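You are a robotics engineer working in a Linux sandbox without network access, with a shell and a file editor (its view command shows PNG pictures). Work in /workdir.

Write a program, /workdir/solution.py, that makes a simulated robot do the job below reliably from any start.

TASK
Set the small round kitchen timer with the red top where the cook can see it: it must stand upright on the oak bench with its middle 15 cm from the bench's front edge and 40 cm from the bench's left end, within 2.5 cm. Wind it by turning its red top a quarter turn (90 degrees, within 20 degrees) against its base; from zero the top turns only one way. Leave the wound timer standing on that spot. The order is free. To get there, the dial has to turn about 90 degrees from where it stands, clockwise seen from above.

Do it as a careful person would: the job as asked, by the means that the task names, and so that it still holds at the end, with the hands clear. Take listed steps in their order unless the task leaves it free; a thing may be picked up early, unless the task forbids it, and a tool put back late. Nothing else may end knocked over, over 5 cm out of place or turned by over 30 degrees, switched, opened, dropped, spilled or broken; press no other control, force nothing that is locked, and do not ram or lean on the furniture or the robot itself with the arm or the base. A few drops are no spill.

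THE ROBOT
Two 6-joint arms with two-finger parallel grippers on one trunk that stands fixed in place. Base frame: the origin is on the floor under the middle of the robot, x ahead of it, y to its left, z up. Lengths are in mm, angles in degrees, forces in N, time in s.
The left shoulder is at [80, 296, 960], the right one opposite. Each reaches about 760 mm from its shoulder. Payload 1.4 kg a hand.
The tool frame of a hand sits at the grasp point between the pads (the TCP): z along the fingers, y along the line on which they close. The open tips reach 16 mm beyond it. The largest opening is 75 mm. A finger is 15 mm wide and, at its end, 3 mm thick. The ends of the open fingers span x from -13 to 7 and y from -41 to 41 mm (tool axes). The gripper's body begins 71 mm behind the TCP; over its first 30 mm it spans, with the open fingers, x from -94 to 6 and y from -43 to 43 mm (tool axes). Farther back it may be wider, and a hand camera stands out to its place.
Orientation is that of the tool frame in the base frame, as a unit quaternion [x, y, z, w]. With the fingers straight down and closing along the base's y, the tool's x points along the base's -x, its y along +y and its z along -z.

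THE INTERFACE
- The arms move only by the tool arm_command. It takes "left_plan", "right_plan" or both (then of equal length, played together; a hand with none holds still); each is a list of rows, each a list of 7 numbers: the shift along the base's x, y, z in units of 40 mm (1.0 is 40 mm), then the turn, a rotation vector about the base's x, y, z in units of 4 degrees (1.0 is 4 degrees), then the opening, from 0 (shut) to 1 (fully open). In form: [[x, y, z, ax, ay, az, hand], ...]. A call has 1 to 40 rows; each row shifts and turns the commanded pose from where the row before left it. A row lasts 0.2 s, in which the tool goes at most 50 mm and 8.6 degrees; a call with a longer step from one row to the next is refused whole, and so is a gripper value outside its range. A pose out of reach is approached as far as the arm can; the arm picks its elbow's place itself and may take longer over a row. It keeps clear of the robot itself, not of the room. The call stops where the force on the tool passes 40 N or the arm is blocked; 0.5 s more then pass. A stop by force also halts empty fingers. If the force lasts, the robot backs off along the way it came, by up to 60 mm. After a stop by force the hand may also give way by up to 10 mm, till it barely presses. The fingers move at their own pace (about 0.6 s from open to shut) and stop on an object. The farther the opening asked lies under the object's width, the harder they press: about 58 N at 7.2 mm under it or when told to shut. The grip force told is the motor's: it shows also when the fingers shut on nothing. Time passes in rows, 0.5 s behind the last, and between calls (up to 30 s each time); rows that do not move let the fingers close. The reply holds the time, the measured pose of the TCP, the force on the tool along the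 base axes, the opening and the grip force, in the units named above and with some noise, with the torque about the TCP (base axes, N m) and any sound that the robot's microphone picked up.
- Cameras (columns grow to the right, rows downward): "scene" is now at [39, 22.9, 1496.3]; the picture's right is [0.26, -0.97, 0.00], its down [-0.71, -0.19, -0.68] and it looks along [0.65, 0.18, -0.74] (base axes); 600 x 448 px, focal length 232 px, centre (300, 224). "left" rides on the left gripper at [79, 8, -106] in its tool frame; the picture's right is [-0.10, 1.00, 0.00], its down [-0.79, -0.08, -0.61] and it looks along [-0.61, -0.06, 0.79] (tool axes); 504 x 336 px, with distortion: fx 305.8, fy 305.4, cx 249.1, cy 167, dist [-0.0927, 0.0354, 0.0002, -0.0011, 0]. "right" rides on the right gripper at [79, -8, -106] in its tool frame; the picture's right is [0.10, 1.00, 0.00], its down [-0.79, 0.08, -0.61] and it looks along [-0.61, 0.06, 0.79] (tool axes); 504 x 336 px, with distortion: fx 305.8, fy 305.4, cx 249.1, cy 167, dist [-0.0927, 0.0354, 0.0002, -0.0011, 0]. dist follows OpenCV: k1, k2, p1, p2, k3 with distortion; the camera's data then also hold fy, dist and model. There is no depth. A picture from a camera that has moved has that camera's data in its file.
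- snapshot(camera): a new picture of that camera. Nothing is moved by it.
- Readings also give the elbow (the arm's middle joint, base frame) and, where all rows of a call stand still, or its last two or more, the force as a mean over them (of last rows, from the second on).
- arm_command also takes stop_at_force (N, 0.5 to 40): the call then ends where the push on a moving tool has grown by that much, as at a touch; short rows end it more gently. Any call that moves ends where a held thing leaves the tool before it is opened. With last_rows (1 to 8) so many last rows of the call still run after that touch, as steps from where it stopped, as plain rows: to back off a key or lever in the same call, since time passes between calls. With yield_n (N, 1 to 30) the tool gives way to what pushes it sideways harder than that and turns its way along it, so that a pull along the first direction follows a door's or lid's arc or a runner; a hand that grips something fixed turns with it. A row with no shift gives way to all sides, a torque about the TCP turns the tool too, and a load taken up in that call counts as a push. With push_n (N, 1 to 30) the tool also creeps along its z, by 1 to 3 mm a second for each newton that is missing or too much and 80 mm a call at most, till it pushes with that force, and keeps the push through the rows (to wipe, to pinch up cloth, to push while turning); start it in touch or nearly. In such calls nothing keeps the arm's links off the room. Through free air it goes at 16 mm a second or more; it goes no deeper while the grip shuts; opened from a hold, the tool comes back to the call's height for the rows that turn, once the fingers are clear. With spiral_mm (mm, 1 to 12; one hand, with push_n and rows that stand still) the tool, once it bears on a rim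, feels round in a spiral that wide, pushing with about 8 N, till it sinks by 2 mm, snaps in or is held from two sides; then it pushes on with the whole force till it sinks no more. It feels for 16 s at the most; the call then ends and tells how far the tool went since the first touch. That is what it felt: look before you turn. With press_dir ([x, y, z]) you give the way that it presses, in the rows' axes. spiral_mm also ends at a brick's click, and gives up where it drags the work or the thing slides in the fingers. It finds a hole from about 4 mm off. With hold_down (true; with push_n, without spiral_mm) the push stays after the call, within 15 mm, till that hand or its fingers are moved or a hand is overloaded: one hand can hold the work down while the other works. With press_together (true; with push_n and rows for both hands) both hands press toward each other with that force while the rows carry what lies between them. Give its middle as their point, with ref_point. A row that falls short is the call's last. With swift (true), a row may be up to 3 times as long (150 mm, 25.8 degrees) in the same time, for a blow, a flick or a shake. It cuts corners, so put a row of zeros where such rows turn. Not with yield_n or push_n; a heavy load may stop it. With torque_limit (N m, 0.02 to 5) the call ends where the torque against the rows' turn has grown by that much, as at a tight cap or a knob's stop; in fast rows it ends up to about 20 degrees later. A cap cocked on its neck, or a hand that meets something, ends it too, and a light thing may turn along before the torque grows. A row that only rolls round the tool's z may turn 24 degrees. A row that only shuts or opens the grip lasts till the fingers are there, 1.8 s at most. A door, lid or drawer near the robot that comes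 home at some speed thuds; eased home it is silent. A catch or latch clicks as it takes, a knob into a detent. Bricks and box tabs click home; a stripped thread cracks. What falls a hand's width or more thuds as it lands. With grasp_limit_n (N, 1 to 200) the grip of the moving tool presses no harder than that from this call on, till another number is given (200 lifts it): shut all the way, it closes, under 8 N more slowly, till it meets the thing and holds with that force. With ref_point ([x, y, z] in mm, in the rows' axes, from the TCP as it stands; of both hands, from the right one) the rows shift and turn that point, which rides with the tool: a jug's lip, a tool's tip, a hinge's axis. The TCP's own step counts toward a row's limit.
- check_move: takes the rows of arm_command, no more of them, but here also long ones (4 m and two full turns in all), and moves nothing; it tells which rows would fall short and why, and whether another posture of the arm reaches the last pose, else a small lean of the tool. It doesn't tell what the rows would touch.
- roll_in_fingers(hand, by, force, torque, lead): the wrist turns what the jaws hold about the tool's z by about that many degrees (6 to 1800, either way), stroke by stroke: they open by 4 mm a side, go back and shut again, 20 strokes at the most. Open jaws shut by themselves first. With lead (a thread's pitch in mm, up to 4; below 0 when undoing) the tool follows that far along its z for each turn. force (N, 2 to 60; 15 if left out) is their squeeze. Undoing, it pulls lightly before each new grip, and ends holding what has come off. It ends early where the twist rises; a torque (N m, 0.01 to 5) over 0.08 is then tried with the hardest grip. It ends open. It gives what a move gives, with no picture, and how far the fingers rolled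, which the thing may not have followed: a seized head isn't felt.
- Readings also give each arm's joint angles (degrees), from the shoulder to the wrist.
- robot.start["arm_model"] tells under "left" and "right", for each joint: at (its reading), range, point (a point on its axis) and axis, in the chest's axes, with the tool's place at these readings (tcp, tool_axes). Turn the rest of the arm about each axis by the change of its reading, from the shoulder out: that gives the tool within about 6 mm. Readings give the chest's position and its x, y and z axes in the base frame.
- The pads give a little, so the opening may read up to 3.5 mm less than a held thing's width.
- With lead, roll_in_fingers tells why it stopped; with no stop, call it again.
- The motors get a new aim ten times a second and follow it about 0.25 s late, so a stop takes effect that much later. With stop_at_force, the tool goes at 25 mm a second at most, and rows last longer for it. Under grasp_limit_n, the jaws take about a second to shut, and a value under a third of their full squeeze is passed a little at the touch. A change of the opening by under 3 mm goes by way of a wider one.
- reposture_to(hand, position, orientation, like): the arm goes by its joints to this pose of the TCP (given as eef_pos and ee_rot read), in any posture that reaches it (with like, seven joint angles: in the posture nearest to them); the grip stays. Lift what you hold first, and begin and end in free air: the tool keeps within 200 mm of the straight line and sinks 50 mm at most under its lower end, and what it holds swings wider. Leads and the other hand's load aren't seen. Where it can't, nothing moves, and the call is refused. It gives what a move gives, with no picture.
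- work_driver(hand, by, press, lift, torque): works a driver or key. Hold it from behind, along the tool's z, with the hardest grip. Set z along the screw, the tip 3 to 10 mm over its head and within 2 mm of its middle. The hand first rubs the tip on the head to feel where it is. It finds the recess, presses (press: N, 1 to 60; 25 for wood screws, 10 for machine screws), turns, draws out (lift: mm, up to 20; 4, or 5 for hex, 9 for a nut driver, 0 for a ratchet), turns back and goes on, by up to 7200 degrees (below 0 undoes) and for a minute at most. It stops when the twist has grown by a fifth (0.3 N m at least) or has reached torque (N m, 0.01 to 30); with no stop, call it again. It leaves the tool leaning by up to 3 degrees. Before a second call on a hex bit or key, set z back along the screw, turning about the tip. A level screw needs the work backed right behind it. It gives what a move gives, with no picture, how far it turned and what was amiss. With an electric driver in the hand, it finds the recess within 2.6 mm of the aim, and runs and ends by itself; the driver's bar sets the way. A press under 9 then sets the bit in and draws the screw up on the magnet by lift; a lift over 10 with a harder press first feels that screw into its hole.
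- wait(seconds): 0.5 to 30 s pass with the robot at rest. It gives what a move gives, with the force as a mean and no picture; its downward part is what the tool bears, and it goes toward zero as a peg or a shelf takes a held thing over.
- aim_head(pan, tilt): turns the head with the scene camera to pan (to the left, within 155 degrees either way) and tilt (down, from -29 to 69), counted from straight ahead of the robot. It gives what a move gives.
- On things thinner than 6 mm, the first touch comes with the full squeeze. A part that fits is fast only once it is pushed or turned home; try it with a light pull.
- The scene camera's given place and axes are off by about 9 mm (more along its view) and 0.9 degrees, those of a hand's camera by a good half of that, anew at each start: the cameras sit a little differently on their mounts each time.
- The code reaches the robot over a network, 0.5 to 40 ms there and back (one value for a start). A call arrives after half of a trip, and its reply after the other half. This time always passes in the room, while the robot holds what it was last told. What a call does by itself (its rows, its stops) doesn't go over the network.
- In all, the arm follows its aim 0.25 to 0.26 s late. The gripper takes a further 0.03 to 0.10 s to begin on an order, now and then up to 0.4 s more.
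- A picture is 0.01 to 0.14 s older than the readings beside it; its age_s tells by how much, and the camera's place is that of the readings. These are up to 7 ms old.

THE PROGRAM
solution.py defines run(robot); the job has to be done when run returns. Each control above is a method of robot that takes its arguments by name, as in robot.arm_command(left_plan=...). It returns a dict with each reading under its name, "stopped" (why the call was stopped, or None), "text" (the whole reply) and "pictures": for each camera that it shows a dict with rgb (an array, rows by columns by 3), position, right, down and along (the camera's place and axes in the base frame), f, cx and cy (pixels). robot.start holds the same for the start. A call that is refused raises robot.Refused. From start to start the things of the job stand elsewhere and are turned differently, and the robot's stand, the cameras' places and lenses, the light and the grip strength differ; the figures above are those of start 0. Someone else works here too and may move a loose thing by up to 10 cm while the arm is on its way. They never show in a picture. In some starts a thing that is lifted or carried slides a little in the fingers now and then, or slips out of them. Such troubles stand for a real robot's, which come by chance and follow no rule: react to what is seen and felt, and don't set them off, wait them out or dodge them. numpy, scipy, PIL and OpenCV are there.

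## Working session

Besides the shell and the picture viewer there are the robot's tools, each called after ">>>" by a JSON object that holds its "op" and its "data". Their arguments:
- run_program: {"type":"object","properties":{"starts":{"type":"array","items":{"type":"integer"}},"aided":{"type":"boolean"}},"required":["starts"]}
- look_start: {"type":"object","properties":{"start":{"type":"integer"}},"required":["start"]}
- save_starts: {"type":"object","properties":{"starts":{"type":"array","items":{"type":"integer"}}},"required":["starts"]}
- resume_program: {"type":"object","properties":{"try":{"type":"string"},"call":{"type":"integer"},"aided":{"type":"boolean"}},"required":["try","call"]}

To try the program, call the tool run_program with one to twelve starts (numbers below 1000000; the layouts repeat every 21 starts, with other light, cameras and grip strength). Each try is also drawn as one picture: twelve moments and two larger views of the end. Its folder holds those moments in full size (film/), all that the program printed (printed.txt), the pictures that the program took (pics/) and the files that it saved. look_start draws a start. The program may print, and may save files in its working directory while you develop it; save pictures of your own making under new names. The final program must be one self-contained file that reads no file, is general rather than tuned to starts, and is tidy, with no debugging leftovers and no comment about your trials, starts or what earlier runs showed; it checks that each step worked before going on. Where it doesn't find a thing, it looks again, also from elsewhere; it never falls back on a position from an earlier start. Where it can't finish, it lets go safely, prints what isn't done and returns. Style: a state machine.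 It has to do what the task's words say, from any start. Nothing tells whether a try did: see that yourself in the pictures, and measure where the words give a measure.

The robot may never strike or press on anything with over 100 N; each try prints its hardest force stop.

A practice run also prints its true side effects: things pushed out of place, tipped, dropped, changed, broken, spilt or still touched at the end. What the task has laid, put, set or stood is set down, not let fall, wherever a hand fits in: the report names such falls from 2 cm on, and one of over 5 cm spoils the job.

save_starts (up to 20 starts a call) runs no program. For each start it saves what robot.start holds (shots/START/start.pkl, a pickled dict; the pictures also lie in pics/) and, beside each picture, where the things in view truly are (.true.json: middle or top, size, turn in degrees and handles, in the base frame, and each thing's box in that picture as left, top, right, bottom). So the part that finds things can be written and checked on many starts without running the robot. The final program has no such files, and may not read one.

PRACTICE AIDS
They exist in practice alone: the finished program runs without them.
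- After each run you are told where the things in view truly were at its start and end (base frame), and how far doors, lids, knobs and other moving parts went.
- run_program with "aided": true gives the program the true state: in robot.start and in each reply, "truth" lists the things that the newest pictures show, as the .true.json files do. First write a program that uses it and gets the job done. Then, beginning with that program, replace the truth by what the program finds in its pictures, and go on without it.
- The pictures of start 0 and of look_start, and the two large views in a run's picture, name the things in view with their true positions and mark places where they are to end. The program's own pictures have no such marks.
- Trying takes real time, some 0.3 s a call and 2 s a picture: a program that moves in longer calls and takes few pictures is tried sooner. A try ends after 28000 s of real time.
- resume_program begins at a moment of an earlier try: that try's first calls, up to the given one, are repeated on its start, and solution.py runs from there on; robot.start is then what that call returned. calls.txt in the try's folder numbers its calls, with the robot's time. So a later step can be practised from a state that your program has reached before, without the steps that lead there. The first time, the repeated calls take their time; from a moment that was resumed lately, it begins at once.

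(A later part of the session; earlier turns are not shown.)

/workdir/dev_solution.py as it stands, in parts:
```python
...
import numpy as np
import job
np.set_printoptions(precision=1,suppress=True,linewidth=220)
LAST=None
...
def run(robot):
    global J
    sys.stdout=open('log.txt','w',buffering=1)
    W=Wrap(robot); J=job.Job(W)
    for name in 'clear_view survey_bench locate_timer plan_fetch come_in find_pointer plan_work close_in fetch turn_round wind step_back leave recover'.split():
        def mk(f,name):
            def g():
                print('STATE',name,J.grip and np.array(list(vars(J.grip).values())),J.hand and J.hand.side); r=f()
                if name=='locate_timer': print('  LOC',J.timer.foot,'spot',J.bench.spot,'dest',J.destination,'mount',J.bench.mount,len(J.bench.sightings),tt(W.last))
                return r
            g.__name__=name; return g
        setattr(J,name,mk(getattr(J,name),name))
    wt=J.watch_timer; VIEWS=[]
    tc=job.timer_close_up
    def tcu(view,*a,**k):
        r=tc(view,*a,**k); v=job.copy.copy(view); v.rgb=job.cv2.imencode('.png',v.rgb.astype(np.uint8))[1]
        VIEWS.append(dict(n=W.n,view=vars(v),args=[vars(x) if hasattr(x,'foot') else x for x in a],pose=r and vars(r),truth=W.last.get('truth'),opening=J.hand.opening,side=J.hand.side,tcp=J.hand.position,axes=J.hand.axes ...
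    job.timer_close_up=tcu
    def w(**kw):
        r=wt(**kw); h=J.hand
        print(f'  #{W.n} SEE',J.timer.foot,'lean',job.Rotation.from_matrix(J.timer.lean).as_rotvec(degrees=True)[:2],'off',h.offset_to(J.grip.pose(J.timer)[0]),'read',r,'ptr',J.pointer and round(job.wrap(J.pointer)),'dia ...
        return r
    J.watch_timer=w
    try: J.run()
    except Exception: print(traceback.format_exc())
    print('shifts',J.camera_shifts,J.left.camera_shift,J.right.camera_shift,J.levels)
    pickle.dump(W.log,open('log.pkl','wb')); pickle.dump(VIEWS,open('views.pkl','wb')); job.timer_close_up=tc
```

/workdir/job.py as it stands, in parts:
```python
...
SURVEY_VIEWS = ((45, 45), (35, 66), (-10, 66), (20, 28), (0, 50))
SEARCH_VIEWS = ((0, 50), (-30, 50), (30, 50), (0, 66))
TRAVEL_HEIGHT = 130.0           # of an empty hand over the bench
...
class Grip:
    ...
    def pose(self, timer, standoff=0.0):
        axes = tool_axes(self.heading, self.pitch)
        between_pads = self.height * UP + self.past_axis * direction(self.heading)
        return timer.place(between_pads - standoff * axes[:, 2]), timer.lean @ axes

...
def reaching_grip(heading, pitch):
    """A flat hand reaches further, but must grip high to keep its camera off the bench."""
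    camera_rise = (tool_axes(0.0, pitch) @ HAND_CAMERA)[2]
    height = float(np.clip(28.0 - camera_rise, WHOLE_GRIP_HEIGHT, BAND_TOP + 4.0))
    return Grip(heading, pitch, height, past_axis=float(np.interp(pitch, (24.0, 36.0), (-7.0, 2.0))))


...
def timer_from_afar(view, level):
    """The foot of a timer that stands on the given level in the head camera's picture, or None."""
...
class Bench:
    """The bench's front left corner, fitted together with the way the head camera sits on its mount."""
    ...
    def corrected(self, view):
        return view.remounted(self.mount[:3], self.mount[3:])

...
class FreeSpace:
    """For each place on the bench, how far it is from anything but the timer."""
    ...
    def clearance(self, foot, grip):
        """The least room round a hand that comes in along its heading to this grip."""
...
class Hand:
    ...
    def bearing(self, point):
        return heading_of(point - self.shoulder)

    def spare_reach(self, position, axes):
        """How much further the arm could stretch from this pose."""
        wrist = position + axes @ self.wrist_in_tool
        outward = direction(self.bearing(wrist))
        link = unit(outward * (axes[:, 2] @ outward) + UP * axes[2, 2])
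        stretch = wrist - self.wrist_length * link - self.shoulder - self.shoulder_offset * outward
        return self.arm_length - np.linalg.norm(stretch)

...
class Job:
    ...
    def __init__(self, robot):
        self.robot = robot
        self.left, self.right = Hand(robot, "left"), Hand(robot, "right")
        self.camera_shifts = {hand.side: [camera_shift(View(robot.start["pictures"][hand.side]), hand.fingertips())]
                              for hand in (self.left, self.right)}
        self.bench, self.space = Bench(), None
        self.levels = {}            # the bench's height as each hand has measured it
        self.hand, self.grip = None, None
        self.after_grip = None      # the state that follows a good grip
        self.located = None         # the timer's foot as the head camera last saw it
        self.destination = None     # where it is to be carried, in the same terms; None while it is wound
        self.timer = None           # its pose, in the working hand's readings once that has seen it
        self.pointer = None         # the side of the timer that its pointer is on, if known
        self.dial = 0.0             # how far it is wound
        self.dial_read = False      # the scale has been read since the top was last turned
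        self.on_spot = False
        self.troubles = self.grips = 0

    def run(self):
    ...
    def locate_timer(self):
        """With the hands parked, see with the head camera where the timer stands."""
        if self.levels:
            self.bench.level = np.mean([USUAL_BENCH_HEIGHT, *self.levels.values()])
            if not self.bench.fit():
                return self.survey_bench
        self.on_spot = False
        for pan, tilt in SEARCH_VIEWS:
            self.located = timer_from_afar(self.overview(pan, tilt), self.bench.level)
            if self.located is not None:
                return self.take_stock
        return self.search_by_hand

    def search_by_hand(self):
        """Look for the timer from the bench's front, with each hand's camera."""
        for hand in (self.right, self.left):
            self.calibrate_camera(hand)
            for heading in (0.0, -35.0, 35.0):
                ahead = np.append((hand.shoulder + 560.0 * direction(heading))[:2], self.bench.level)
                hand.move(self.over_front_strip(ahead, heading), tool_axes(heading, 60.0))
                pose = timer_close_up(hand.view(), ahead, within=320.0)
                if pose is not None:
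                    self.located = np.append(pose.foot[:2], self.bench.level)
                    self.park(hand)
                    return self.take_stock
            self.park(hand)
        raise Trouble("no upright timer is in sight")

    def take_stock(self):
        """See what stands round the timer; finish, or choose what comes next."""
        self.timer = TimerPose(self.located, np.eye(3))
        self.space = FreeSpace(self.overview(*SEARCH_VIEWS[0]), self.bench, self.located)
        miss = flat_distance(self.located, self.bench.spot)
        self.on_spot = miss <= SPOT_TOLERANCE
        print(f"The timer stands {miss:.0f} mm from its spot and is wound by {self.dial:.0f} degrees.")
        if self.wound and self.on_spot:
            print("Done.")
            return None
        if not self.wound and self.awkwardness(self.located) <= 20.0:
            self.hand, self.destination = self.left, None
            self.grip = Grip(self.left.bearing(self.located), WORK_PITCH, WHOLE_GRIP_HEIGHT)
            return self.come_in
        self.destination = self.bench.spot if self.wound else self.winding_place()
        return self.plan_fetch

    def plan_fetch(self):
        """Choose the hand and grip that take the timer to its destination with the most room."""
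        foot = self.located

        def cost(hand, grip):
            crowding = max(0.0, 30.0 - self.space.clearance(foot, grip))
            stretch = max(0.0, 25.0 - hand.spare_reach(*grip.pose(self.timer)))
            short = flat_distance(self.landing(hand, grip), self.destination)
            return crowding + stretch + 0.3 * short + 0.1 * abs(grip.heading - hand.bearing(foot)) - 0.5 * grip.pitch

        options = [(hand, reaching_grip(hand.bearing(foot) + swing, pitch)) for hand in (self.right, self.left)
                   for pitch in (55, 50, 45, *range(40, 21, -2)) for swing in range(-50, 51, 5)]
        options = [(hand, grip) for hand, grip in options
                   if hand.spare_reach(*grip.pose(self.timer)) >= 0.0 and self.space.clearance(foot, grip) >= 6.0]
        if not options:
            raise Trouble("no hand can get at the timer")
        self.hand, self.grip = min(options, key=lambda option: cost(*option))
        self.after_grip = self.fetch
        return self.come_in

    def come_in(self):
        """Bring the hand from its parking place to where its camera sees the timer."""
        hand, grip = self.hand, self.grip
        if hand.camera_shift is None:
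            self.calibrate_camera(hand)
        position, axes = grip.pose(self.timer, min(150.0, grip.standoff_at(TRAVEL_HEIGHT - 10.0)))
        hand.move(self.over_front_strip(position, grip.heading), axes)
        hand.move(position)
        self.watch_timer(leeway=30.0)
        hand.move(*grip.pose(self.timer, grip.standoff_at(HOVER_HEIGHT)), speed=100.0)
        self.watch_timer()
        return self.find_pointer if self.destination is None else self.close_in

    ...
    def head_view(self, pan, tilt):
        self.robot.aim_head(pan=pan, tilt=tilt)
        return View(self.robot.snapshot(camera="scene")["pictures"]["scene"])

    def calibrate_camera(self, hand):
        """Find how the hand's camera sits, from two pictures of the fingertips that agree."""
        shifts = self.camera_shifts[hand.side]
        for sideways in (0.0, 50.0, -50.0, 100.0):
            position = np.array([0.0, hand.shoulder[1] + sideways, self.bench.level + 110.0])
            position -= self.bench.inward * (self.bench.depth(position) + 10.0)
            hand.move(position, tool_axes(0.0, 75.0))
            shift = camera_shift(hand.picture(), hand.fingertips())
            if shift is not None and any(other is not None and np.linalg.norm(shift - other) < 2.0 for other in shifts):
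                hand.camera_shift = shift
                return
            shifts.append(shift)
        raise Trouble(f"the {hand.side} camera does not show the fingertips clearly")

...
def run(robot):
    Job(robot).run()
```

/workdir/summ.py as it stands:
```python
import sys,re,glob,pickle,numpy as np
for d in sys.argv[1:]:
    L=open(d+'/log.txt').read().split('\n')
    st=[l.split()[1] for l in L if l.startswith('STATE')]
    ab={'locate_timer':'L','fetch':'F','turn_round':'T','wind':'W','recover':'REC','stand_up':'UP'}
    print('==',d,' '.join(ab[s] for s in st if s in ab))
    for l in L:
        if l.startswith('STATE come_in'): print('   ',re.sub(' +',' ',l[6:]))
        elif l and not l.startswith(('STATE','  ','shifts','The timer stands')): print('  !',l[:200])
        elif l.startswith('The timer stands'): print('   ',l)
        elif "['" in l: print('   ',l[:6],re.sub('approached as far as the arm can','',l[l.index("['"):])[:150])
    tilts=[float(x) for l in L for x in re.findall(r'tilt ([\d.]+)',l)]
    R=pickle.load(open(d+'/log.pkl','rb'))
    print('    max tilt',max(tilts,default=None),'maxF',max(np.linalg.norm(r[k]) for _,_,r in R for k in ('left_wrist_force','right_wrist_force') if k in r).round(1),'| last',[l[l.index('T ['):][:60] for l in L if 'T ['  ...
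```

```bash
cd /workdir && python3 - <<'EOF'
s=open('job.py').read()
def rep(a,b,n=1):
    global s
    assert s.count(a)==n,(a,s.count(a)); s=s.replace(a,b)
rep('''            self.located = timer_from_afar(self.overview(pan, tilt), self.bench.level)
''','''            self.overview = self.bench.corrected(self.head_view(pan, tilt))
            self.located = timer_from_afar(self.overview, self.bench.level)
''')
rep("FreeSpace(self.overview(*SEARCH_VIEWS[0]), self.bench","FreeSpace(self.overview, self.bench")
rep("SEARCH_VIEWS = ((0, 50), (-30, 50), (30, 50), (0, 66))","SEARCH_VIEWS = ((0, 50), (-30, 50), (30, 50), (0, 66), (0, 42))")
rep('''        self.bench, self.space = Bench(), None
''','''        self.bench = Bench()
        self.overview = None        # the head camera's last view of the bench, with the hands parked
        self.space = None           # the free space in that view
''')
rep('''        if hand.camera_shift is None:
            self.calibrate_camera(hand)
''','''        self.calibrate_camera(hand)
''')
rep('''        shifts = self.camera_shifts[hand.side]
''','''        if hand.camera_shift is not None:
            return
        shifts = self.camera_shifts[hand.side]
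''')
rep('''        """Find how the hand's camera sits, from two pictures of the fingertips that agree."""''','''        """Find, once, how the hand's camera sits, from two pictures of the fingertips that agree."""''')
rep('''        options = [(hand, reaching_grip(hand.bearing(foot) + swing, pitch)) for hand in (self.right, self.left)
                   for pitch in (55, 50, 45, *range(40, 21, -2)) for swing in range(-50, 51, 5)]
        options = [(hand, grip) for hand, grip in options
                   if hand.spare_reach(*grip.pose(self.timer)) >= 0.0 and self.space.clearance(foot, grip) >= 6.0]
        if not options:
''','''        def feasible(options):
            return [(hand, grip) for hand, grip in options
                    if hand.spare_reach(*grip.pose(self.timer)) >= 0.0 and self.space.clearance(foot, grip) >= 6.0]

        full_grips = [(hand, reaching_grip(hand.bearing(foot) + swing, pitch)) for hand in (self.right, self.left)
                      for pitch in (55, 50, 45, *range(40, 21, -2)) for swing in range(-50, 51, 5)]
        fingertip_grips = [(hand, replace(grip, past_axis=-20.0)) for hand, grip in full_grips if grip.pitch < 26]
        options = feasible(full_grips) or feasible(fingertip_grips)
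        if not options:
''')
open('job.py','w').write(s)

d=open('dev_solution.py').read()
d=d.replace("survey_bench locate_timer plan_fetch","survey_bench locate_timer search_by_hand take_stock plan_fetch").replace("if name=='locate_timer':","if name=='take_stock':")
d=d.replace("    try: J.run()","    import importlib, hook; importlib.reload(hook); hook.apply(J,job,W)\n    try: J.run()")
d=d.replace("import job\n","import job, importlib; importlib.reload(job)\n")
open('dev_solution.py','w').write(d)
open('hook.py','w').write('''
def apply(J,job,W):
    f=job.timer_from_afar; n=[0]
    def g(*a):
        n[0]+=1
        return None if n[0]<=5 else f(*a)
    job.timer_from_afar=g
''')
EOF
cp dev_solution.py solution.py; sed -i "s/'locate_timer':'L'/'locate_timer':'L','search_by_hand':'S'/" summ.py
```

```text
(no output)
```

>>> {"op": "run_program", "data": {"starts": [54,59,44], "aided": true}}

```text
start 54: the program ran to its end; ended at 27 s after 28 calls; force stops 0; side effects: none; picture: runs/014_start54/film.png
truly, at the start (base frame, mm): kitchen timer middle [550.0, -43.0, 921.0], turned 9.0 degrees; oak bench middle [670.0, -320.0, 887.0], turned -90.0 degrees; dial middle [550.0, -43.0, 952.0], turned to 0.0 degrees (shut 0.0, open 355.0); kettle switch middle [623.0, 353.0, 942.0], turned to 0.0 degrees (shut 0.0, open 14.0); toaster browning dial middle [602.0, 100.0, 942.0], turned to 100.0 degrees (shut 0.0, open 250.0); top drawer middle [517.0, -300.0, 779.0], slid to 0.0 (shut 0.0, open 475.0); kettle middle [720.0, 377.0, 1018.0], turned -90.0 degrees; dishwasher power button middle [312.0, -805.0, 771.0], slid to -0.0 (shut 0.0, open 2.0); kettle lid middle [721.0, 405.0, 1119.0], turned to -0.0 degrees (shut 0.0, open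 82.0); toaster lever middle [711.0, 130.0, 1030.0], slid to -0.0 (shut 0.0, open 76.0); mug middle [605.0, -700.0, 951.0], turned -110.0 degrees; kettle base middle [720.0, 408.0, 915.0], turned -90.0 degrees; kitchen scale middle [660.0, -530.0, 913.0], turned -96.0 degrees
truly, at the end (base frame, mm): kitchen timer middle [550.0, -43.0, 921.0], turned 9.0 degrees; oak bench middle [670.0, -320.0, 887.0], turned -90.0 degrees; dial middle [550.0, -43.0, 952.0], turned to 0.0 degrees (shut 0.0, open 355.0); pepper mill middle [631.0, -250.0, 981.0], turned -90.0 degrees; pepper mill head middle [631.0, -250.0, 1087.0], turned to -0.0 degrees (shut 0.0, open 360.0); top drawer middle [517.0, -300.0, 779.0], slid to 0.0 (shut 0.0, open 475.0); kitchen scale tare button middle [569.0, -576.0, 923.0], slid to -0.0 (shut 0.0, open 2.0); kitchen scale middle [660.0, -530.0, 913.0], turned -96.0 degrees; second drawer middle [517.0, -300.0, 635.0], slid to 0.0 (shut 0.0, open 475.0)
truly, parts that move: dial turns from 0 (shut) to 355 (open) degrees: 0 at the start, 0 to 0 on the way, 0 at the end; kettle switch turns from 0 (shut) to 14 (open) degrees: 0 at the start, 0 to 0 on the way, 0 at the end; toaster browning dial turns from 0 (shut) to 250 (open) degrees: 100 at the start, 100 to 100 on the way, 100 at the end; top drawer slides from 0 (shut) to 475 (open) mm: 0 at the start, 0 to 0 on the way, 0 at the end; dishwasher power button slides from 0 (shut) to 2 (open) mm: -0 at the start, -0 to -0 on the way, -0 at the end; kettle lid turns from 0 (shut) to 82 (open) degrees: -0 at the start, -0 to -0 on the way, -0 at the end; toaster lever slides from 0 (shut) to 76 (open) mm: -0 at the start, -0 to -0 on the way, -0 at the end; dishwasher program dial turns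 from 0 (shut) to 240 (open) degrees: 0 at the start, 0 to 0 on the way, 0 at the end

start 59: the program ran to its end; ended at 29 s after 28 calls; force stops 0; side effects: none; picture: runs/014_start59/film.png
truly, at the start (base frame, mm): kitchen timer middle [702.0, -107.0, 921.0], turned 17.0 degrees; oak bench middle [720.0, -370.0, 887.0], turned -90.0 degrees; dial middle [702.0, -107.0, 952.0], turned to 0.0 degrees (shut 0.0, open 355.0); top drawer middle [567.0, -350.0, 779.0], slid to 0.0 (shut 0.0, open 475.0); second drawer middle [567.0, -350.0, 635.0], slid to 0.0 (shut 0.0, open 475.0); kettle switch middle [673.0, 303.0, 942.0], turned to 0.0 degrees (shut 0.0, open 14.0); bench cupboard door middle [369.0, 237.0, 510.0], turned to 0.0 degrees (shut 0.0, open 108.0)
truly, at the end (base frame, mm): kitchen timer middle [702.0, -107.0, 921.0], turned 17.0 degrees; oak bench middle [720.0, -370.0, 887.0], turned -90.0 degrees; dial middle [702.0, -107.0, 952.0], turned to 0.0 degrees (shut 0.0, open 355.0); top drawer middle [567.0, -350.0, 779.0], slid to 0.0 (shut 0.0, open 475.0); pepper mill middle [790.0, -300.0, 981.0], turned -90.0 degrees; pepper mill head middle [790.0, -300.0, 1087.0], turned to -0.0 degrees (shut 0.0, open 360.0); kitchen scale middle [710.0, -580.0, 913.0], turned -96.0 degrees; toaster browning dial middle [652.0, 50.0, 942.0], turned to 100.0 degrees (shut 0.0, open 250.0); second drawer middle [567.0, -350.0, 635.0], slid to 0.0 (shut 0.0, open 475.0)
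truly, parts that move: dial turns from 0 (shut) to 355 (open) degrees: 0 at the start, 0 to 0 on the way, 0 at the end; top drawer slides from 0 (shut) to 475 (open) mm: 0 at the start, 0 to 0 on the way, 0 at the end; second drawer slides from 0 (shut) to 475 (open) mm: 0 at the start, 0 to 0 on the way, 0 at the end; kettle switch turns from 0 (shut) to 14 (open) degrees: 0 at the start, 0 to 0 on the way, 0 at the end; bench cupboard door turns from 0 (shut) to 108 (open) degrees: 0 at the start, 0 to 0 on the way, 0 at the end; kitchen scale tare button slides from 0 (shut) to 2 (open) mm: -0 at the start, -0 to -0 on the way, -0 at the end; pepper mill head turns from 0 (shut) to 360 (open) degrees: -0 at the start, -0 to -0 on the way, -0 at the end; toaster browning dial turns from 0 (shut) to 250 (open) degrees: 100 at the start, 100 to 100 on the way, 100 at the end

start 44: the program ran to its end; ended at 31 s after 30 calls; force stops 0; side effects: none; picture: runs/014_start44/film.png
truly, at the start (base frame, mm): kitchen timer middle [605.0, -296.0, 921.0], turned -132.0 degrees; oak bench middle [720.0, -370.0, 887.0], turned -90.0 degrees; dial middle [605.0, -296.0, 952.0], turned to 0.0 degrees (shut 0.0, open 355.0); top drawer middle [567.0, -350.0, 779.0], slid to 0.0 (shut 0.0, open 475.0); second drawer middle [567.0, -350.0, 635.0], slid to 0.0 (shut 0.0, open 475.0); kettle switch middle [673.0, 303.0, 942.0], turned to 0.0 degrees (shut 0.0, open 14.0); bench cupboard door middle [369.0, 237.0, 510.0], turned to 0.0 degrees (shut 0.0, open 108.0)
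truly, at the end (base frame, mm): kitchen timer middle [605.0, -296.0, 921.0], turned -132.0 degrees; oak bench middle [720.0, -370.0, 887.0], turned -90.0 degrees; dial middle [605.0, -296.0, 952.0], turned to 0.0 degrees (shut 0.0, open 355.0); top drawer middle [567.0, -350.0, 779.0], slid to 0.0 (shut 0.0, open 475.0); pepper mill head middle [812.0, -300.0, 1087.0], turned to -0.0 degrees (shut 0.0, open 360.0); pepper mill middle [812.0, -300.0, 981.0], turned -90.0 degrees; kitchen scale middle [710.0, -580.0, 913.0], turned -96.0 degrees; toaster browning dial middle [652.0, 50.0, 942.0], turned to 100.0 degrees (shut 0.0, open 250.0); second drawer middle [567.0, -350.0, 635.0], slid to 0.0 (shut 0.0, open 475.0)
truly, parts that move: dial turns from 0 (shut) to 355 (open) degrees: 0 at the start, 0 to 0 on the way, 0 at the end; top drawer slides from 0 (shut) to 475 (open) mm: 0 at the start, 0 to 0 on the way, 0 at the end; second drawer slides from 0 (shut) to 475 (open) mm: 0 at the start, 0 to 0 on the way, 0 at the end; kettle switch turns from 0 (shut) to 14 (open) degrees: 0 at the start, 0 to 0 on the way, 0 at the end; bench cupboard door turns from 0 (shut) to 108 (open) degrees: 0 at the start, 0 to 0 on the way, 0 at the end; kitchen scale tare button slides from 0 (shut) to 2 (open) mm: -0 at the start, -0 to -0 on the way, -0 at the end; toaster browning dial turns from 0 (shut) to 250 (open) degrees: 100 at the start, 100 to 100 on the way, 100 at the end; pepper mill head turns from 0 (shut) to 360 (open) degrees: -0 at the start, -0 to -0 on the way, -0 at the end
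```

```bash
cd /workdir && tail -22 runs/014_start54/log.txt | cut -c1-200
```

```text
STATE survey_bench None None
STATE locate_timer None None
STATE search_by_hand None None
  #25 25.2 r rows 12 aim [ 281.6 -300.1 1010. ] err [-2.8 -2.8 -0.2] F [-3.1, -1.2, -1.7] gap 75.0   
  #27 27.0 r rows 6 aim [ 411.6 -300.  1030. ] err [-5.9 -1.9 -0.9] F [-3.6, -0.4, -2.9] gap 75.0   
Traceback (most recent call last):
  File "solution.py", line 48, in run
    try: J.run()
         ~~~~~^^
  File "/workdir/job.py", line 649, in run
    state = state()
  File "solution.py", line 31, in g
    print('STATE',name,J.grip and np.array(list(vars(J.grip).values())),J.hand and J.hand.side); r=f()
                                                                                                   ~^^
  File "/workdir/job.py", line 699, in search_by_hand
    pose = timer_close_up(hand.view(), ahead, within=320.0)
  File "solution.py", line 40, in tcu
    VIEWS.append(dict(n=W.n,view=vars(v),args=[vars(x) if hasattr(x,'foot') else x for x in a],pose=r and vars(r),truth=W.last.get('truth'),opening=J.hand.opening,side=J.hand.side,tcp=J.hand.position,
                                                                                                                                                    ^^^^^^^^^^^^^^
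AttributeError: 'NoneType' object has no attribute 'opening'

shifts {'left': [array([-3.1, -0.4, -2.7])], 'right': [array([-2.9,  6. ,  6.6])]} None [-2.6  6.2  6.7] {}
```

```bash
cd /workdir && sed -i 's/,opening=J.hand.opening,side=J.hand.side,tcp=J.hand.position,axes=J.hand.axes))/,opening=J.hand and J.hand.opening,side=J.hand and J.hand.side))/' dev_solution.py && cp dev_solution.py solution.py && grep -c "J.hand and J.hand.opening" solution.py
```

```text
1
```

>>> {"op": "run_program", "data": {"starts": [54,59], "aided": true}}

```text
start 54: the program ran to its end; ended at 220 s after 191 calls; force stops 0; side effects: none; picture: runs/015_start54/film.png
truly, at the start (base frame, mm): kitchen timer middle [550.0, -43.0, 921.0], turned 9.0 degrees; oak bench middle [670.0, -320.0, 887.0], turned -90.0 degrees; dial middle [550.0, -43.0, 952.0], turned to 0.0 degrees (shut 0.0, open 355.0); kettle switch middle [623.0, 353.0, 942.0], turned to 0.0 degrees (shut 0.0, open 14.0); toaster browning dial middle [602.0, 100.0, 942.0], turned to 100.0 degrees (shut 0.0, open 250.0); top drawer middle [517.0, -300.0, 779.0], slid to 0.0 (shut 0.0, open 475.0); kettle middle [720.0, 377.0, 1018.0], turned -90.0 degrees; dishwasher power button middle [312.0, -805.0, 771.0], slid to -0.0 (shut 0.0, open 2.0); kettle lid middle [721.0, 405.0, 1119.0], turned to -0.0 degrees (shut 0.0, open 82.0); toaster lever middle [711.0, 130.0, 1030.0], slid to -0.0 (shut 0.0, open 76.0); mug middle [605.0, -700.0, 951.0], turned -110.0 degrees; kettle base middle [720.0, 408.0, 915.0], turned -90.0 degrees; kitchen scale middle [660.0, -530.0, 913.0], turned -96.0 degrees
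truly, at the end (base frame, mm): kitchen timer middle [439.0, 184.0, 921.0], turned -106.0 degrees; oak bench middle [670.0, -320.0, 887.0], turned -90.0 degrees; dial middle [439.0, 184.0, 952.0], turned to 92.8 degrees (shut 0.0, open 355.0); dishwasher power button middle [312.0, -805.0, 771.0], slid to -0.0 (shut 0.0, open 2.0); kitchen scale tare button middle [569.0, -576.0, 923.0], slid to -0.0 (shut 0.0, open 2.0); dishwasher program dial middle [303.0, -865.0, 777.0], turned to 0.0 degrees (shut 0.0, open 240.0)
truly, parts that move: dial turns from 0 (shut) to 355 (open) degrees: 0 at the start, 0 to 94.1 on the way, 92.8 at the end; kettle switch turns from 0 (shut) to 14 (open) degrees: 0 at the start, 0 to 0 on the way, 0 at the end; toaster browning dial turns from 0 (shut) to 250 (open) degrees: 100 at the start, 100 to 100 on the way, 100 at the end; top drawer slides from 0 (shut) to 475 (open) mm: 0 at the start, 0 to 0 on the way, 0 at the end; dishwasher power button slides from 0 (shut) to 2 (open) mm: -0 at the start, -0 to -0 on the way, -0 at the end; kettle lid turns from 0 (shut) to 82 (open) degrees: -0 at the start, -0 to -0 on the way, -0 at the end; toaster lever slides from 0 (shut) to 76 (open) mm: -0 at the start, -0 to -0 on the way, -0 at the end; dishwasher program dial turns from 0 (shut) to 240 (open) degrees: 0 at the start, 0 to 0 on the way, 0 at the end

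start 59: the program ran to its end; ended at 231 s after 191 calls; force stops 0; side effects: none; picture: runs/015_start59/film.png
truly, at the start (base frame, mm): kitchen timer middle [702.0, -107.0, 921.0], turned 17.0 degrees; oak bench middle [720.0, -370.0, 887.0], turned -90.0 degrees; dial middle [702.0, -107.0, 952.0], turned to 0.0 degrees (shut 0.0, open 355.0); top drawer middle [567.0, -350.0, 779.0], slid to 0.0 (shut 0.0, open 475.0); second drawer middle [567.0, -350.0, 635.0], slid to 0.0 (shut 0.0, open 475.0); kettle switch middle [673.0, 303.0, 942.0], turned to 0.0 degrees (shut 0.0, open 14.0); bench cupboard door middle [369.0, 237.0, 510.0], turned to 0.0 degrees (shut 0.0, open 108.0)
truly, at the end (base frame, mm): kitchen timer middle [495.0, 142.0, 921.0], turned -112.0 degrees; oak bench middle [720.0, -370.0, 887.0], turned -90.0 degrees; dial middle [495.0, 142.0, 952.0], turned to 90.6 degrees (shut 0.0, open 355.0)
truly, parts that move: dial turns from 0 (shut) to 355 (open) degrees: 0 at the start, 0 to 94.3 on the way, 90.6 at the end; top drawer slides from 0 (shut) to 475 (open) mm: 0 at the start, 0 to 0 on the way, 0 at the end; second drawer slides from 0 (shut) to 475 (open) mm: 0 at the start, 0 to 0 on the way, 0 at the end; kettle switch turns from 0 (shut) to 14 (open) degrees: 0 at the start, 0 to 0 on the way, 0 at the end; bench cupboard door turns from 0 (shut) to 108 (open) degrees: 0 at the start, 0 to 0 on the way, 0 at the end; kitchen scale tare button slides from 0 (shut) to 2 (open) mm: -0 at the start, -0 to -0 on the way, -0 at the end; pepper mill head turns from 0 (shut) to 360 (open) degrees: -0 at the start, -0 to -0 on the way, -0 at the end; toaster browning dial turns from 0 (shut) to 250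 (open) degrees: 100 at the start, 100 to 100 on the way, 100 at the end
```

```bash
cd /workdir && python3 summ.py runs/015_start* | cut -c1-170; for s in 54 59; do grep -m2 "LOC\|SEE" runs/015_start$s/log.txt | cut -c1-150; done
```

```text
== runs/015_start54 L S F L REC L F L T T W L
    The timer stands 259 mm from its spot and is wound by 0 degrees.
    come_in [-34.9 45. 40. 2. ] left
    The timer stands 8 mm from its spot and is wound by 0 degrees.
    come_in [-14.7 74. 40. 3. ] left
  ! find_pointer: the timer is 49 mm from where it was
    The timer stands 49 mm from its spot and is wound by 0 degrees.
    come_in [-17.2 55. 40. 2. ] left
    The timer stands 6 mm from its spot and is wound by 0 degrees.
    come_in [-15. 74. 40. 3.] left
    The timer stands 5 mm from its spot and is wound by 95 degrees.
  ! Done.
    max tilt 3.0 maxF 12.9 | last ['T [439, 184, 921] yaw -106 tilt 0 dial 92.8'] ['spot [441.3 192.7 900.8] d']
== runs/015_start59 L S REC L F L T T W L F L
    The timer stands 322 mm from its spot and is wound by 0 degrees.
    come_in [17.1 30. 43.4 -2.5] right
  ! close_in: the timer is 61 mm from where it was
    The timer stands 321 mm from its spot and is wound by 0 degrees.
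    come_in [24.5 22. 54. -7. ] right
    The timer stands 56 mm from its spot and is wound by 0 degrees.
    come_in [-18.6 74. 40. 3. ] left
    The timer stands 60 mm from its spot and is wound by 95 degrees.
    come_in [-19.4 55. 40. 2. ] left
    The timer stands 5 mm from its spot and is wound by 91 degrees.
  ! Done.
    max tilt 4.0 maxF 12.0 | last ['T [495, 142, 921] yaw -112 tilt 0 dial 90.6'] ['spot [489.8 137.9 904.5] d']
  LOC [550.3 -42.1 900. ] spot [441.7 193.4 900. ] dest [441.7 198.4 900. ] mount [ 6.1 -2.6  0.3  0.1 -0.1 -0.7] 10 
  #38 SEE [551.8 -45.2 900.5] lean [0.5 0.9] off [ 85.8  -6.5 -82.2] read False ptr None dial 0.0 
  LOC [ 702.4 -102.6  900. ] spot [492.4 141.7 900. ] dest [447.4 176.7 900. ] mount [ 0.4 -0.2 -8.4  0.9 -0.8 -0. ] 10 
  #36 SEE [707.1 -98.  910.5] lean [ 2.9 -0.2] off [136.3   7.1 -68.8] read False ptr None dial 0.0 
```

```bash
cd /workdir && cat > hook.py <<'EOF'
def apply(J,job,W):
    f=J.plan_fetch; n=[0]
    def plan_fetch():
        r=f()
        if J.located[0]>600: J.grip=job.replace(job.reaching_grip(J.grip.heading,22),past_axis=-20.0)
        return r
    J.plan_fetch=plan_fetch
EOF
```

```text
(no output)
```

>>> {"op": "run_program", "data": {"starts": [80,60], "aided": true}}

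```text
start 80: the program ran to its end; ended at 182 s after 166 calls; force stops 0; side effects: none; picture: runs/016_start80/film.png
truly, at the start (base frame, mm): kitchen timer middle [702.0, -107.0, 921.0], turned 17.0 degrees; oak bench middle [720.0, -370.0, 887.0], turned -90.0 degrees; dial middle [702.0, -107.0, 952.0], turned to 0.0 degrees (shut 0.0, open 355.0); top drawer middle [567.0, -350.0, 779.0], slid to 0.0 (shut 0.0, open 475.0); second drawer middle [567.0, -350.0, 635.0], slid to 0.0 (shut 0.0, open 475.0); kettle switch middle [673.0, 303.0, 942.0], turned to 0.0 degrees (shut 0.0, open 14.0); bench cupboard door middle [369.0, 237.0, 510.0], turned to 0.0 degrees (shut 0.0, open 108.0)
truly, at the end (base frame, mm): kitchen timer middle [494.0, 142.0, 921.0], turned -111.0 degrees; oak bench middle [720.0, -370.0, 887.0], turned -90.0 degrees; dial middle [494.0, 142.0, 952.0], turned to 90.8 degrees (shut 0.0, open 355.0)
truly, parts that move: dial turns from 0 (shut) to 355 (open) degrees: 0 at the start, 0 to 94.3 on the way, 90.8 at the end; top drawer slides from 0 (shut) to 475 (open) mm: 0 at the start, 0 to 0 on the way, 0 at the end; second drawer slides from 0 (shut) to 475 (open) mm: 0 at the start, 0 to 0 on the way, 0 at the end; kettle switch turns from 0 (shut) to 14 (open) degrees: 0 at the start, 0 to 0 on the way, 0 at the end; bench cupboard door turns from 0 (shut) to 108 (open) degrees: 0 at the start, 0 to 0 on the way, 0 at the end; kitchen scale tare button slides from 0 (shut) to 2 (open) mm: -0 at the start, -0 to -0 on the way, -0 at the end; toaster browning dial turns from 0 (shut) to 250 (open) degrees: 100 at the start, 100 to 100 on the way, 100 at the end; pepper mill head turns from 0 (shut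) to 360 (open) degrees: -0 at the start, -0 to -0 on the way, -0 at the end

start 60: the program ran to its end; ended at 200 s after 178 calls; force stops 0; side effects: none; picture: runs/016_start60/film.png
truly, at the start (base frame, mm): kitchen timer middle [679.0, -72.0, 921.0], turned -40.0 degrees; oak bench middle [720.0, -370.0, 887.0], turned -90.0 degrees; dial middle [679.0, -72.0, 952.0], turned to 0.0 degrees (shut 0.0, open 355.0); top drawer middle [567.0, -350.0, 779.0], slid to 0.0 (shut 0.0, open 475.0); second drawer middle [567.0, -350.0, 635.0], slid to 0.0 (shut 0.0, open 475.0); kettle switch middle [673.0, 303.0, 942.0], turned to 0.0 degrees (shut 0.0, open 14.0); bench cupboard door middle [369.0, 237.0, 510.0], turned to 0.0 degrees (shut 0.0, open 108.0)
truly, at the end (base frame, mm): kitchen timer middle [493.0, 142.0, 921.0], turned -121.0 degrees; oak bench middle [720.0, -370.0, 887.0], turned -90.0 degrees; dial middle [493.0, 142.0, 952.0], turned to 86.6 degrees (shut 0.0, open 355.0)
truly, parts that move: dial turns from 0 (shut) to 355 (open) degrees: 0 at the start, 0 to 92.3 on the way, 86.6 at the end; top drawer slides from 0 (shut) to 475 (open) mm: 0 at the start, 0 to 0 on the way, 0 at the end; second drawer slides from 0 (shut) to 475 (open) mm: 0 at the start, 0 to 0 on the way, 0 at the end; kettle switch turns from 0 (shut) to 14 (open) degrees: 0 at the start, 0 to 0 on the way, 0 at the end; bench cupboard door turns from 0 (shut) to 108 (open) degrees: 0 at the start, 0 to 0 on the way, 0 at the end; pepper mill head turns from 0 (shut) to 360 (open) degrees: -0 at the start, -0 to -0 on the way, -0 at the end; kitchen scale tare button slides from 0 (shut) to 2 (open) mm: -0 at the start, -0 to -0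 on the way, -0 at the end; toaster browning dial turns from 0 (shut) to 250 (open) degrees: 100 at the start, 100 to 100 on the way, 100 at the end
```

```bash
cd /workdir && python3 summ.py runs/016_start* | cut -c1-170; for s in 80 60; do awk '/STATE close_in/{f=1} /STATE leave/{exit} f' runs/016_start$s/log.txt | cut -c1-190 | tail -26; done
```

```text
== runs/016_start60 L F L REC L F L T W L F L
    The timer stands 286 mm from its spot and is wound by 0 degrees.
    come_in [ 20.1 22. 54. -20. ] right
    The timer stands 60 mm from its spot and is wound by 2 degrees.
    come_in [-18.2 74. 40. 3. ] left
  ! plan_work: the timer is 66 mm from where it was
    The timer stands 54 mm from its spot and is wound by 1 degrees.
    come_in [-14.4 55. 40. 2. ] left
    The timer stands 55 mm from its spot and is wound by 1 degrees.
    come_in [-17.9 74. 40. 3. ] left
    The timer stands 56 mm from its spot and is wound by 93 degrees.
    come_in [-17.9 55. 40. 2. ] left
    The timer stands 6 mm from its spot and is wound by 87 degrees.
  ! Done.
    max tilt 3.0 maxF 12.2 | last ['T [493, 142, 921] yaw -121 tilt 0 dial 86.6'] ['spot [491.1 135.7 908.1] d']
== runs/016_start80 L F L T T W L F L
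    The timer stands 328 mm from its spot and is wound by 0 degrees.
    come_in [ 16.4 22. 54. -20. ] right
    The timer stands 57 mm from its spot and is wound by 0 degrees.
    come_in [-18.2 74. 40. 3. ] left
    The timer stands 60 mm from its spot and is wound by 95 degrees.
    come_in [-19.1 55. 40. 2. ] left
    The timer stands 5 mm from its spot and is wound by 91 degrees.
  ! Done.
    max tilt 4.0 maxF 11.9 | last ['T [494, 142, 921] yaw -111 tilt 0 dial 90.8'] ['spot [490.1 136.5 904.3] d']
STATE close_in [ 16.4  22.   54.  -20. ] right
  #24 29.6 r rows 10 aim [ 661.9 -113.   971.4] err [-1.4 -3.7  6.7] F [-11.4, -3.2, -1.2] gap 74.8   
  #25 SEE [ 705.  -100.7  910. ] lean [ 2.9 -0.1] off [ 26.3   0.2 -14.5] read False ptr None dial 0.0 
  #26 31.1 r rows 5 aim [ 687.2 -105.6  956.9] err [-2.7 -2.3  5.8] F [-6.3, -2.7, -1.1] gap 74.8   
  #27 SEE [ 703.2 -101.5  910.2] lean [2.9 0.3] off [-0.8 -1.8  1.2] read False ptr None dial 0.0 
  #28 32.5 r rows 3 aim [ 687.2 -105.6  956.9] err [-1.3 -2.3  6.7] F [-5.9, -1.9, 0.2] gap 60.5 T [702, -106, 921] yaw 17 tilt 0 dial 0.2  
STATE fetch [ 16.4  22.   54.  -20. ] right
  #29 SEE [ 703.4 -100.3  910.8] lean [3.  0.1] off [-1.7 -0.4  0.9] read False ptr None dial 0.0 
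  #30 33.5 r rows 2 aim [ 686.7 -107.5  979.9] err [ -3.   -2.5 -13.6] F [-2.6, -1.1, -2.9] gap 60.5 T [698, -106, 922] yaw 17 tilt 2 dial 0  
  #31 34.2 r rows 1 aim [ 686.7 -107.5  984.9] err [ -4.   -2.3 -18. ] F [-1.5, -1.7, -3.3] gap 60.5 T [697, -107, 923] yaw 17 tilt 3 dial 0  
  #32 34.9 r rows 1 aim [ 686.7 -107.5  989.9] err [ -5.4  -2.2 -22.5] F [-2.1, -0.2, -3.6] gap 60.5 T [695, -107, 923] yaw 17 tilt 3 dial 0  
  #33 35.6 r rows 1 aim [ 686.7 -107.5  994.9] err [ -6.1  -2.6 -26.9] F [-1.4, -1.2, -4.0] gap 60.5 T [694, -108, 923] yaw 17 tilt 4 dial 0  
  #34 39.1 r rows 15 aim [ 473.7 -171.5  994.9] err [ -6.1  -2.4 -17.3] F [3.7, 0.0, -0.7] gap 60.5 T [480, -173, 935] yaw 17 tilt 4 dial 0  
  #35 44.2 r rows 23 aim [434.1 167.2 994.5] err [ -4.2  -8.5 -14.2] F [-3.5, -4.0, -2.7] gap 60.5 T [444, 166, 935] yaw 51 tilt 3 dial 0  
  #36 SEE [440.  173.3 927.1] lean [0.3 2.2] off [ 2.1 10.9  1.5] read False ptr None dial 0.0 
  #37 45.1 r rows 1 aim [433.6 167.  994.5] err [ -3.9  -8.1 -14.6] F [-1.8, -3.8, -1.3] gap 60.5 T [444, 166, 934] yaw 51 tilt 3 dial 0  
  #38 47.0 r rows 7 aim [433.6 167.  963.3] err [-0.5 -3.   3.1] F [0.0, -1.0, 2.1] gap 60.5 T [448, 173, 922] yaw 53 tilt 1 dial 1.2  
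  #39 47.7 r rows 1 aim [433.6 167.  959.3] err [-0.5 -1.9  6.6] F [-3.5, -5.0, 2.3] gap 60.5 T [449, 174, 922] yaw 53 tilt 1 dial 1.3  
  #40 48.4 r rows 1 aim [433.6 167.  955.3] err [ 0.9 -1.2 10.8] F [-0.4, 0.4, 2.7] gap 60.5 T [450, 175, 922] yaw 53 tilt 2 dial 1.3  
  #41 49.1 r rows 1 aim [433.6 167.  959.3] err [ 0.8 -1.2  7. ] F [-0.7, -0.7, 1.6] gap 60.5 T [450, 175, 922] yaw 53 tilt 1 dial 1.3  
  #42 50.4 r rows 3 aim [433.6 167.  959.3] err [ 0.9 -1.2  6.9] F [-1.2, 0.3, 0.6] gap 74.7 T [449, 175, 921] yaw 53 tilt 0 dial 1  
STATE step_back [ 16.4  22.   54.  -20. ] right
  #43 52.7 r rows 9 aim [ 375.3   92.  1004.6] err [1.5 1.7 0.6] F [2.8, 4.2, -0.3] gap 74.7   
  #44 SEE [442.6 183.8 913.5] lean [2.6 2. ] off [ 94.1  14.7 -37.4] read False ptr None dial 0.0 
STATE close_in [ 20.1  22.   54.  -20. ] right
  #24 30.0 r rows 11 aim [638.6 -78.4 983.8] err [-0.7 -2.8  6.5] F [-5.1, -2.5, -1.2] gap 75.0   
  #25 SEE [681.1 -64.3 920.7] lean [ 0.5 -2.6] off [ 24.    1.4 -16.6] read True ptr -130 dial 1.7 
  #26 31.6 r rows 5 aim [661.1 -70.1 967.2] err [-1.  -2.2  7.4] F [-9.8, -4.2, 0.6] gap 75.0   
  #27 SEE [679.4 -63.8 919.3] lean [ 0.5 -2.6] off [-1.4  1.8 -2.3] read False ptr -130 dial 1.7 
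  #28 33.0 r rows 3 aim [661.1 -70.1 967.2] err [-0.9 -1.9  7.3] F [-4.6, -2.3, 0.0] gap 60.1 T [679, -73, 921] yaw -40 tilt 0 dial 0.2  
STATE fetch [ 20.1  22.   54.  -20. ] right
  #29 SEE [679.6 -65.2 920.2] lean [ 0.8 -2.7] off [-2.1 -0.1 -1.4] read False ptr -130 dial 1.7 
  #30 34.0 r rows 2 aim [661.1 -71.6 990.9] err [ -2.   -3.3 -13.4] F [2.1, 1.5, -2.3] gap 60.1 T [676, -74, 922] yaw -40 tilt 2 dial 0.1  
  #31 34.7 r rows 1 aim [661.1 -71.6 995.9] err [ -2.9  -2.7 -17.9] F [-1.9, -1.0, -2.7] gap 60.1 T [674, -75, 923] yaw -40 tilt 3 dial 0.1  
  #32 36.0 r rows 1 aim [ 661.1  -71.6 1000.9] err [ -2.8  -1.9 -19.7] F [4.3, 1.9, 0.1] gap 60.1 T [674, -75, 921] yaw -41 tilt 0 dial 0.1  
  #33 36.7 r rows 1 aim [ 661.1  -71.6 1005.9] err [ -3.1  -2.5 -24. ] F [2.0, 0.8, -3.1] gap 60.1   
  #34 40.0 r rows 14 aim [ 471.3 -139.7 1005.9] err [ -4.6  -4.4 -16.7] F [3.3, 0.9, -1.0] gap 60.1 T [482, -144, 932] yaw -41 tilt 1 dial 0.1  
  #35 44.8 r rows 21 aim [ 431.5  171.2 1006. ] err [ -3.9  -8.5 -14.9] F [-2.1, -2.8, -1.2] gap 60.1 T [442, 164, 929] yaw -10 tilt 2 dial 0.1  
  #36 SEE [438.1 174.1 929.4] lean [-0.3  0.1] off [-1.5  9.4 -7.6] read True ptr -102 dial 2.2 
  #37 45.6 r rows 1 aim [ 433.   172.1 1006. ] err [ -3.2  -8.7 -14.7] F [-4.6, -5.8, -3.4] gap 60.1 T [443, 165, 929] yaw -10 tilt 2 dial 0.1  
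  #38 47.1 r rows 5 aim [433.  172.1 981.1] err [-1.1 -4.8  2.6] F [2.0, 2.7, 1.3] gap 60.1 T [447, 171, 922] yaw -9 tilt 2 dial 1.7  
  #39 47.8 r rows 1 aim [433.  172.1 977.1] err [-1.1 -4.   6.2] F [0.2, -0.7, 1.7] gap 60.1 T [448, 172, 922] yaw -9 tilt 2 dial 1.7  
  #40 48.5 r rows 1 aim [433.  172.1 973.1] err [-0.5 -1.9 10.3] F [0.5, -0.9, 3.0] gap 60.1 T [449, 174, 923] yaw -9 tilt 3 dial 1.8  
  #41 49.2 r rows 1 aim [433.  172.1 977.1] err [-0.2 -2.   6.5] F [-1.1, -1.4, 1.2] gap 60.1   
  #42 50.6 r rows 3 aim [433.  172.1 977.1] err [-0.3 -1.1  7.1] F [-0.8, -2.1, 0.7] gap 75.0 T [448, 174, 921] yaw -9 tilt 0 dial 1.4  
STATE step_back [ 20.1  22.   54.  -20. ] right
  #43 52.5 r rows 7 aim [ 384.5  113.6 1015.3] err [2.7 2.  0.1] F [3.6, 3.4, 0.8] gap 75.0 T [448, 174, 921] yaw -9 tilt 0 dial 1.2  
  #44 SEE [448.6 187.1 926. ] lean [ 2.3 -2. ] off [ 74.2   8.3 -36.4] read True ptr -99 dial 2.4 
```

```bash
cd /workdir && printf 'def apply(J,job,W):\n    pass\n' > hook.py; (python3 -m pyflakes job.py 2>&1 || true) | head; python3 - <<'EOF'
import re,collections
s=open('/workdir/job.py').read()
names=set(re.findall(r'^\s*(?:def|class) (\w+)',s,re.M))|set(re.findall(r'^([A-Z_]+)\b',s,re.M))|set(re.findall(r'self\.(\w+)',s))
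print([n for n in names if len(re.findall(r'\b'+n+r'\b',s))<2]); print(max(len(l) for l in s.split('\n')), re.findall(r'truth|open\(|pickle|trial',s))
EOF
cp job.py solution.py; cp job.py job_v3.py
```

```text
python3.13: No module named pyflakes
[]
120 []
```

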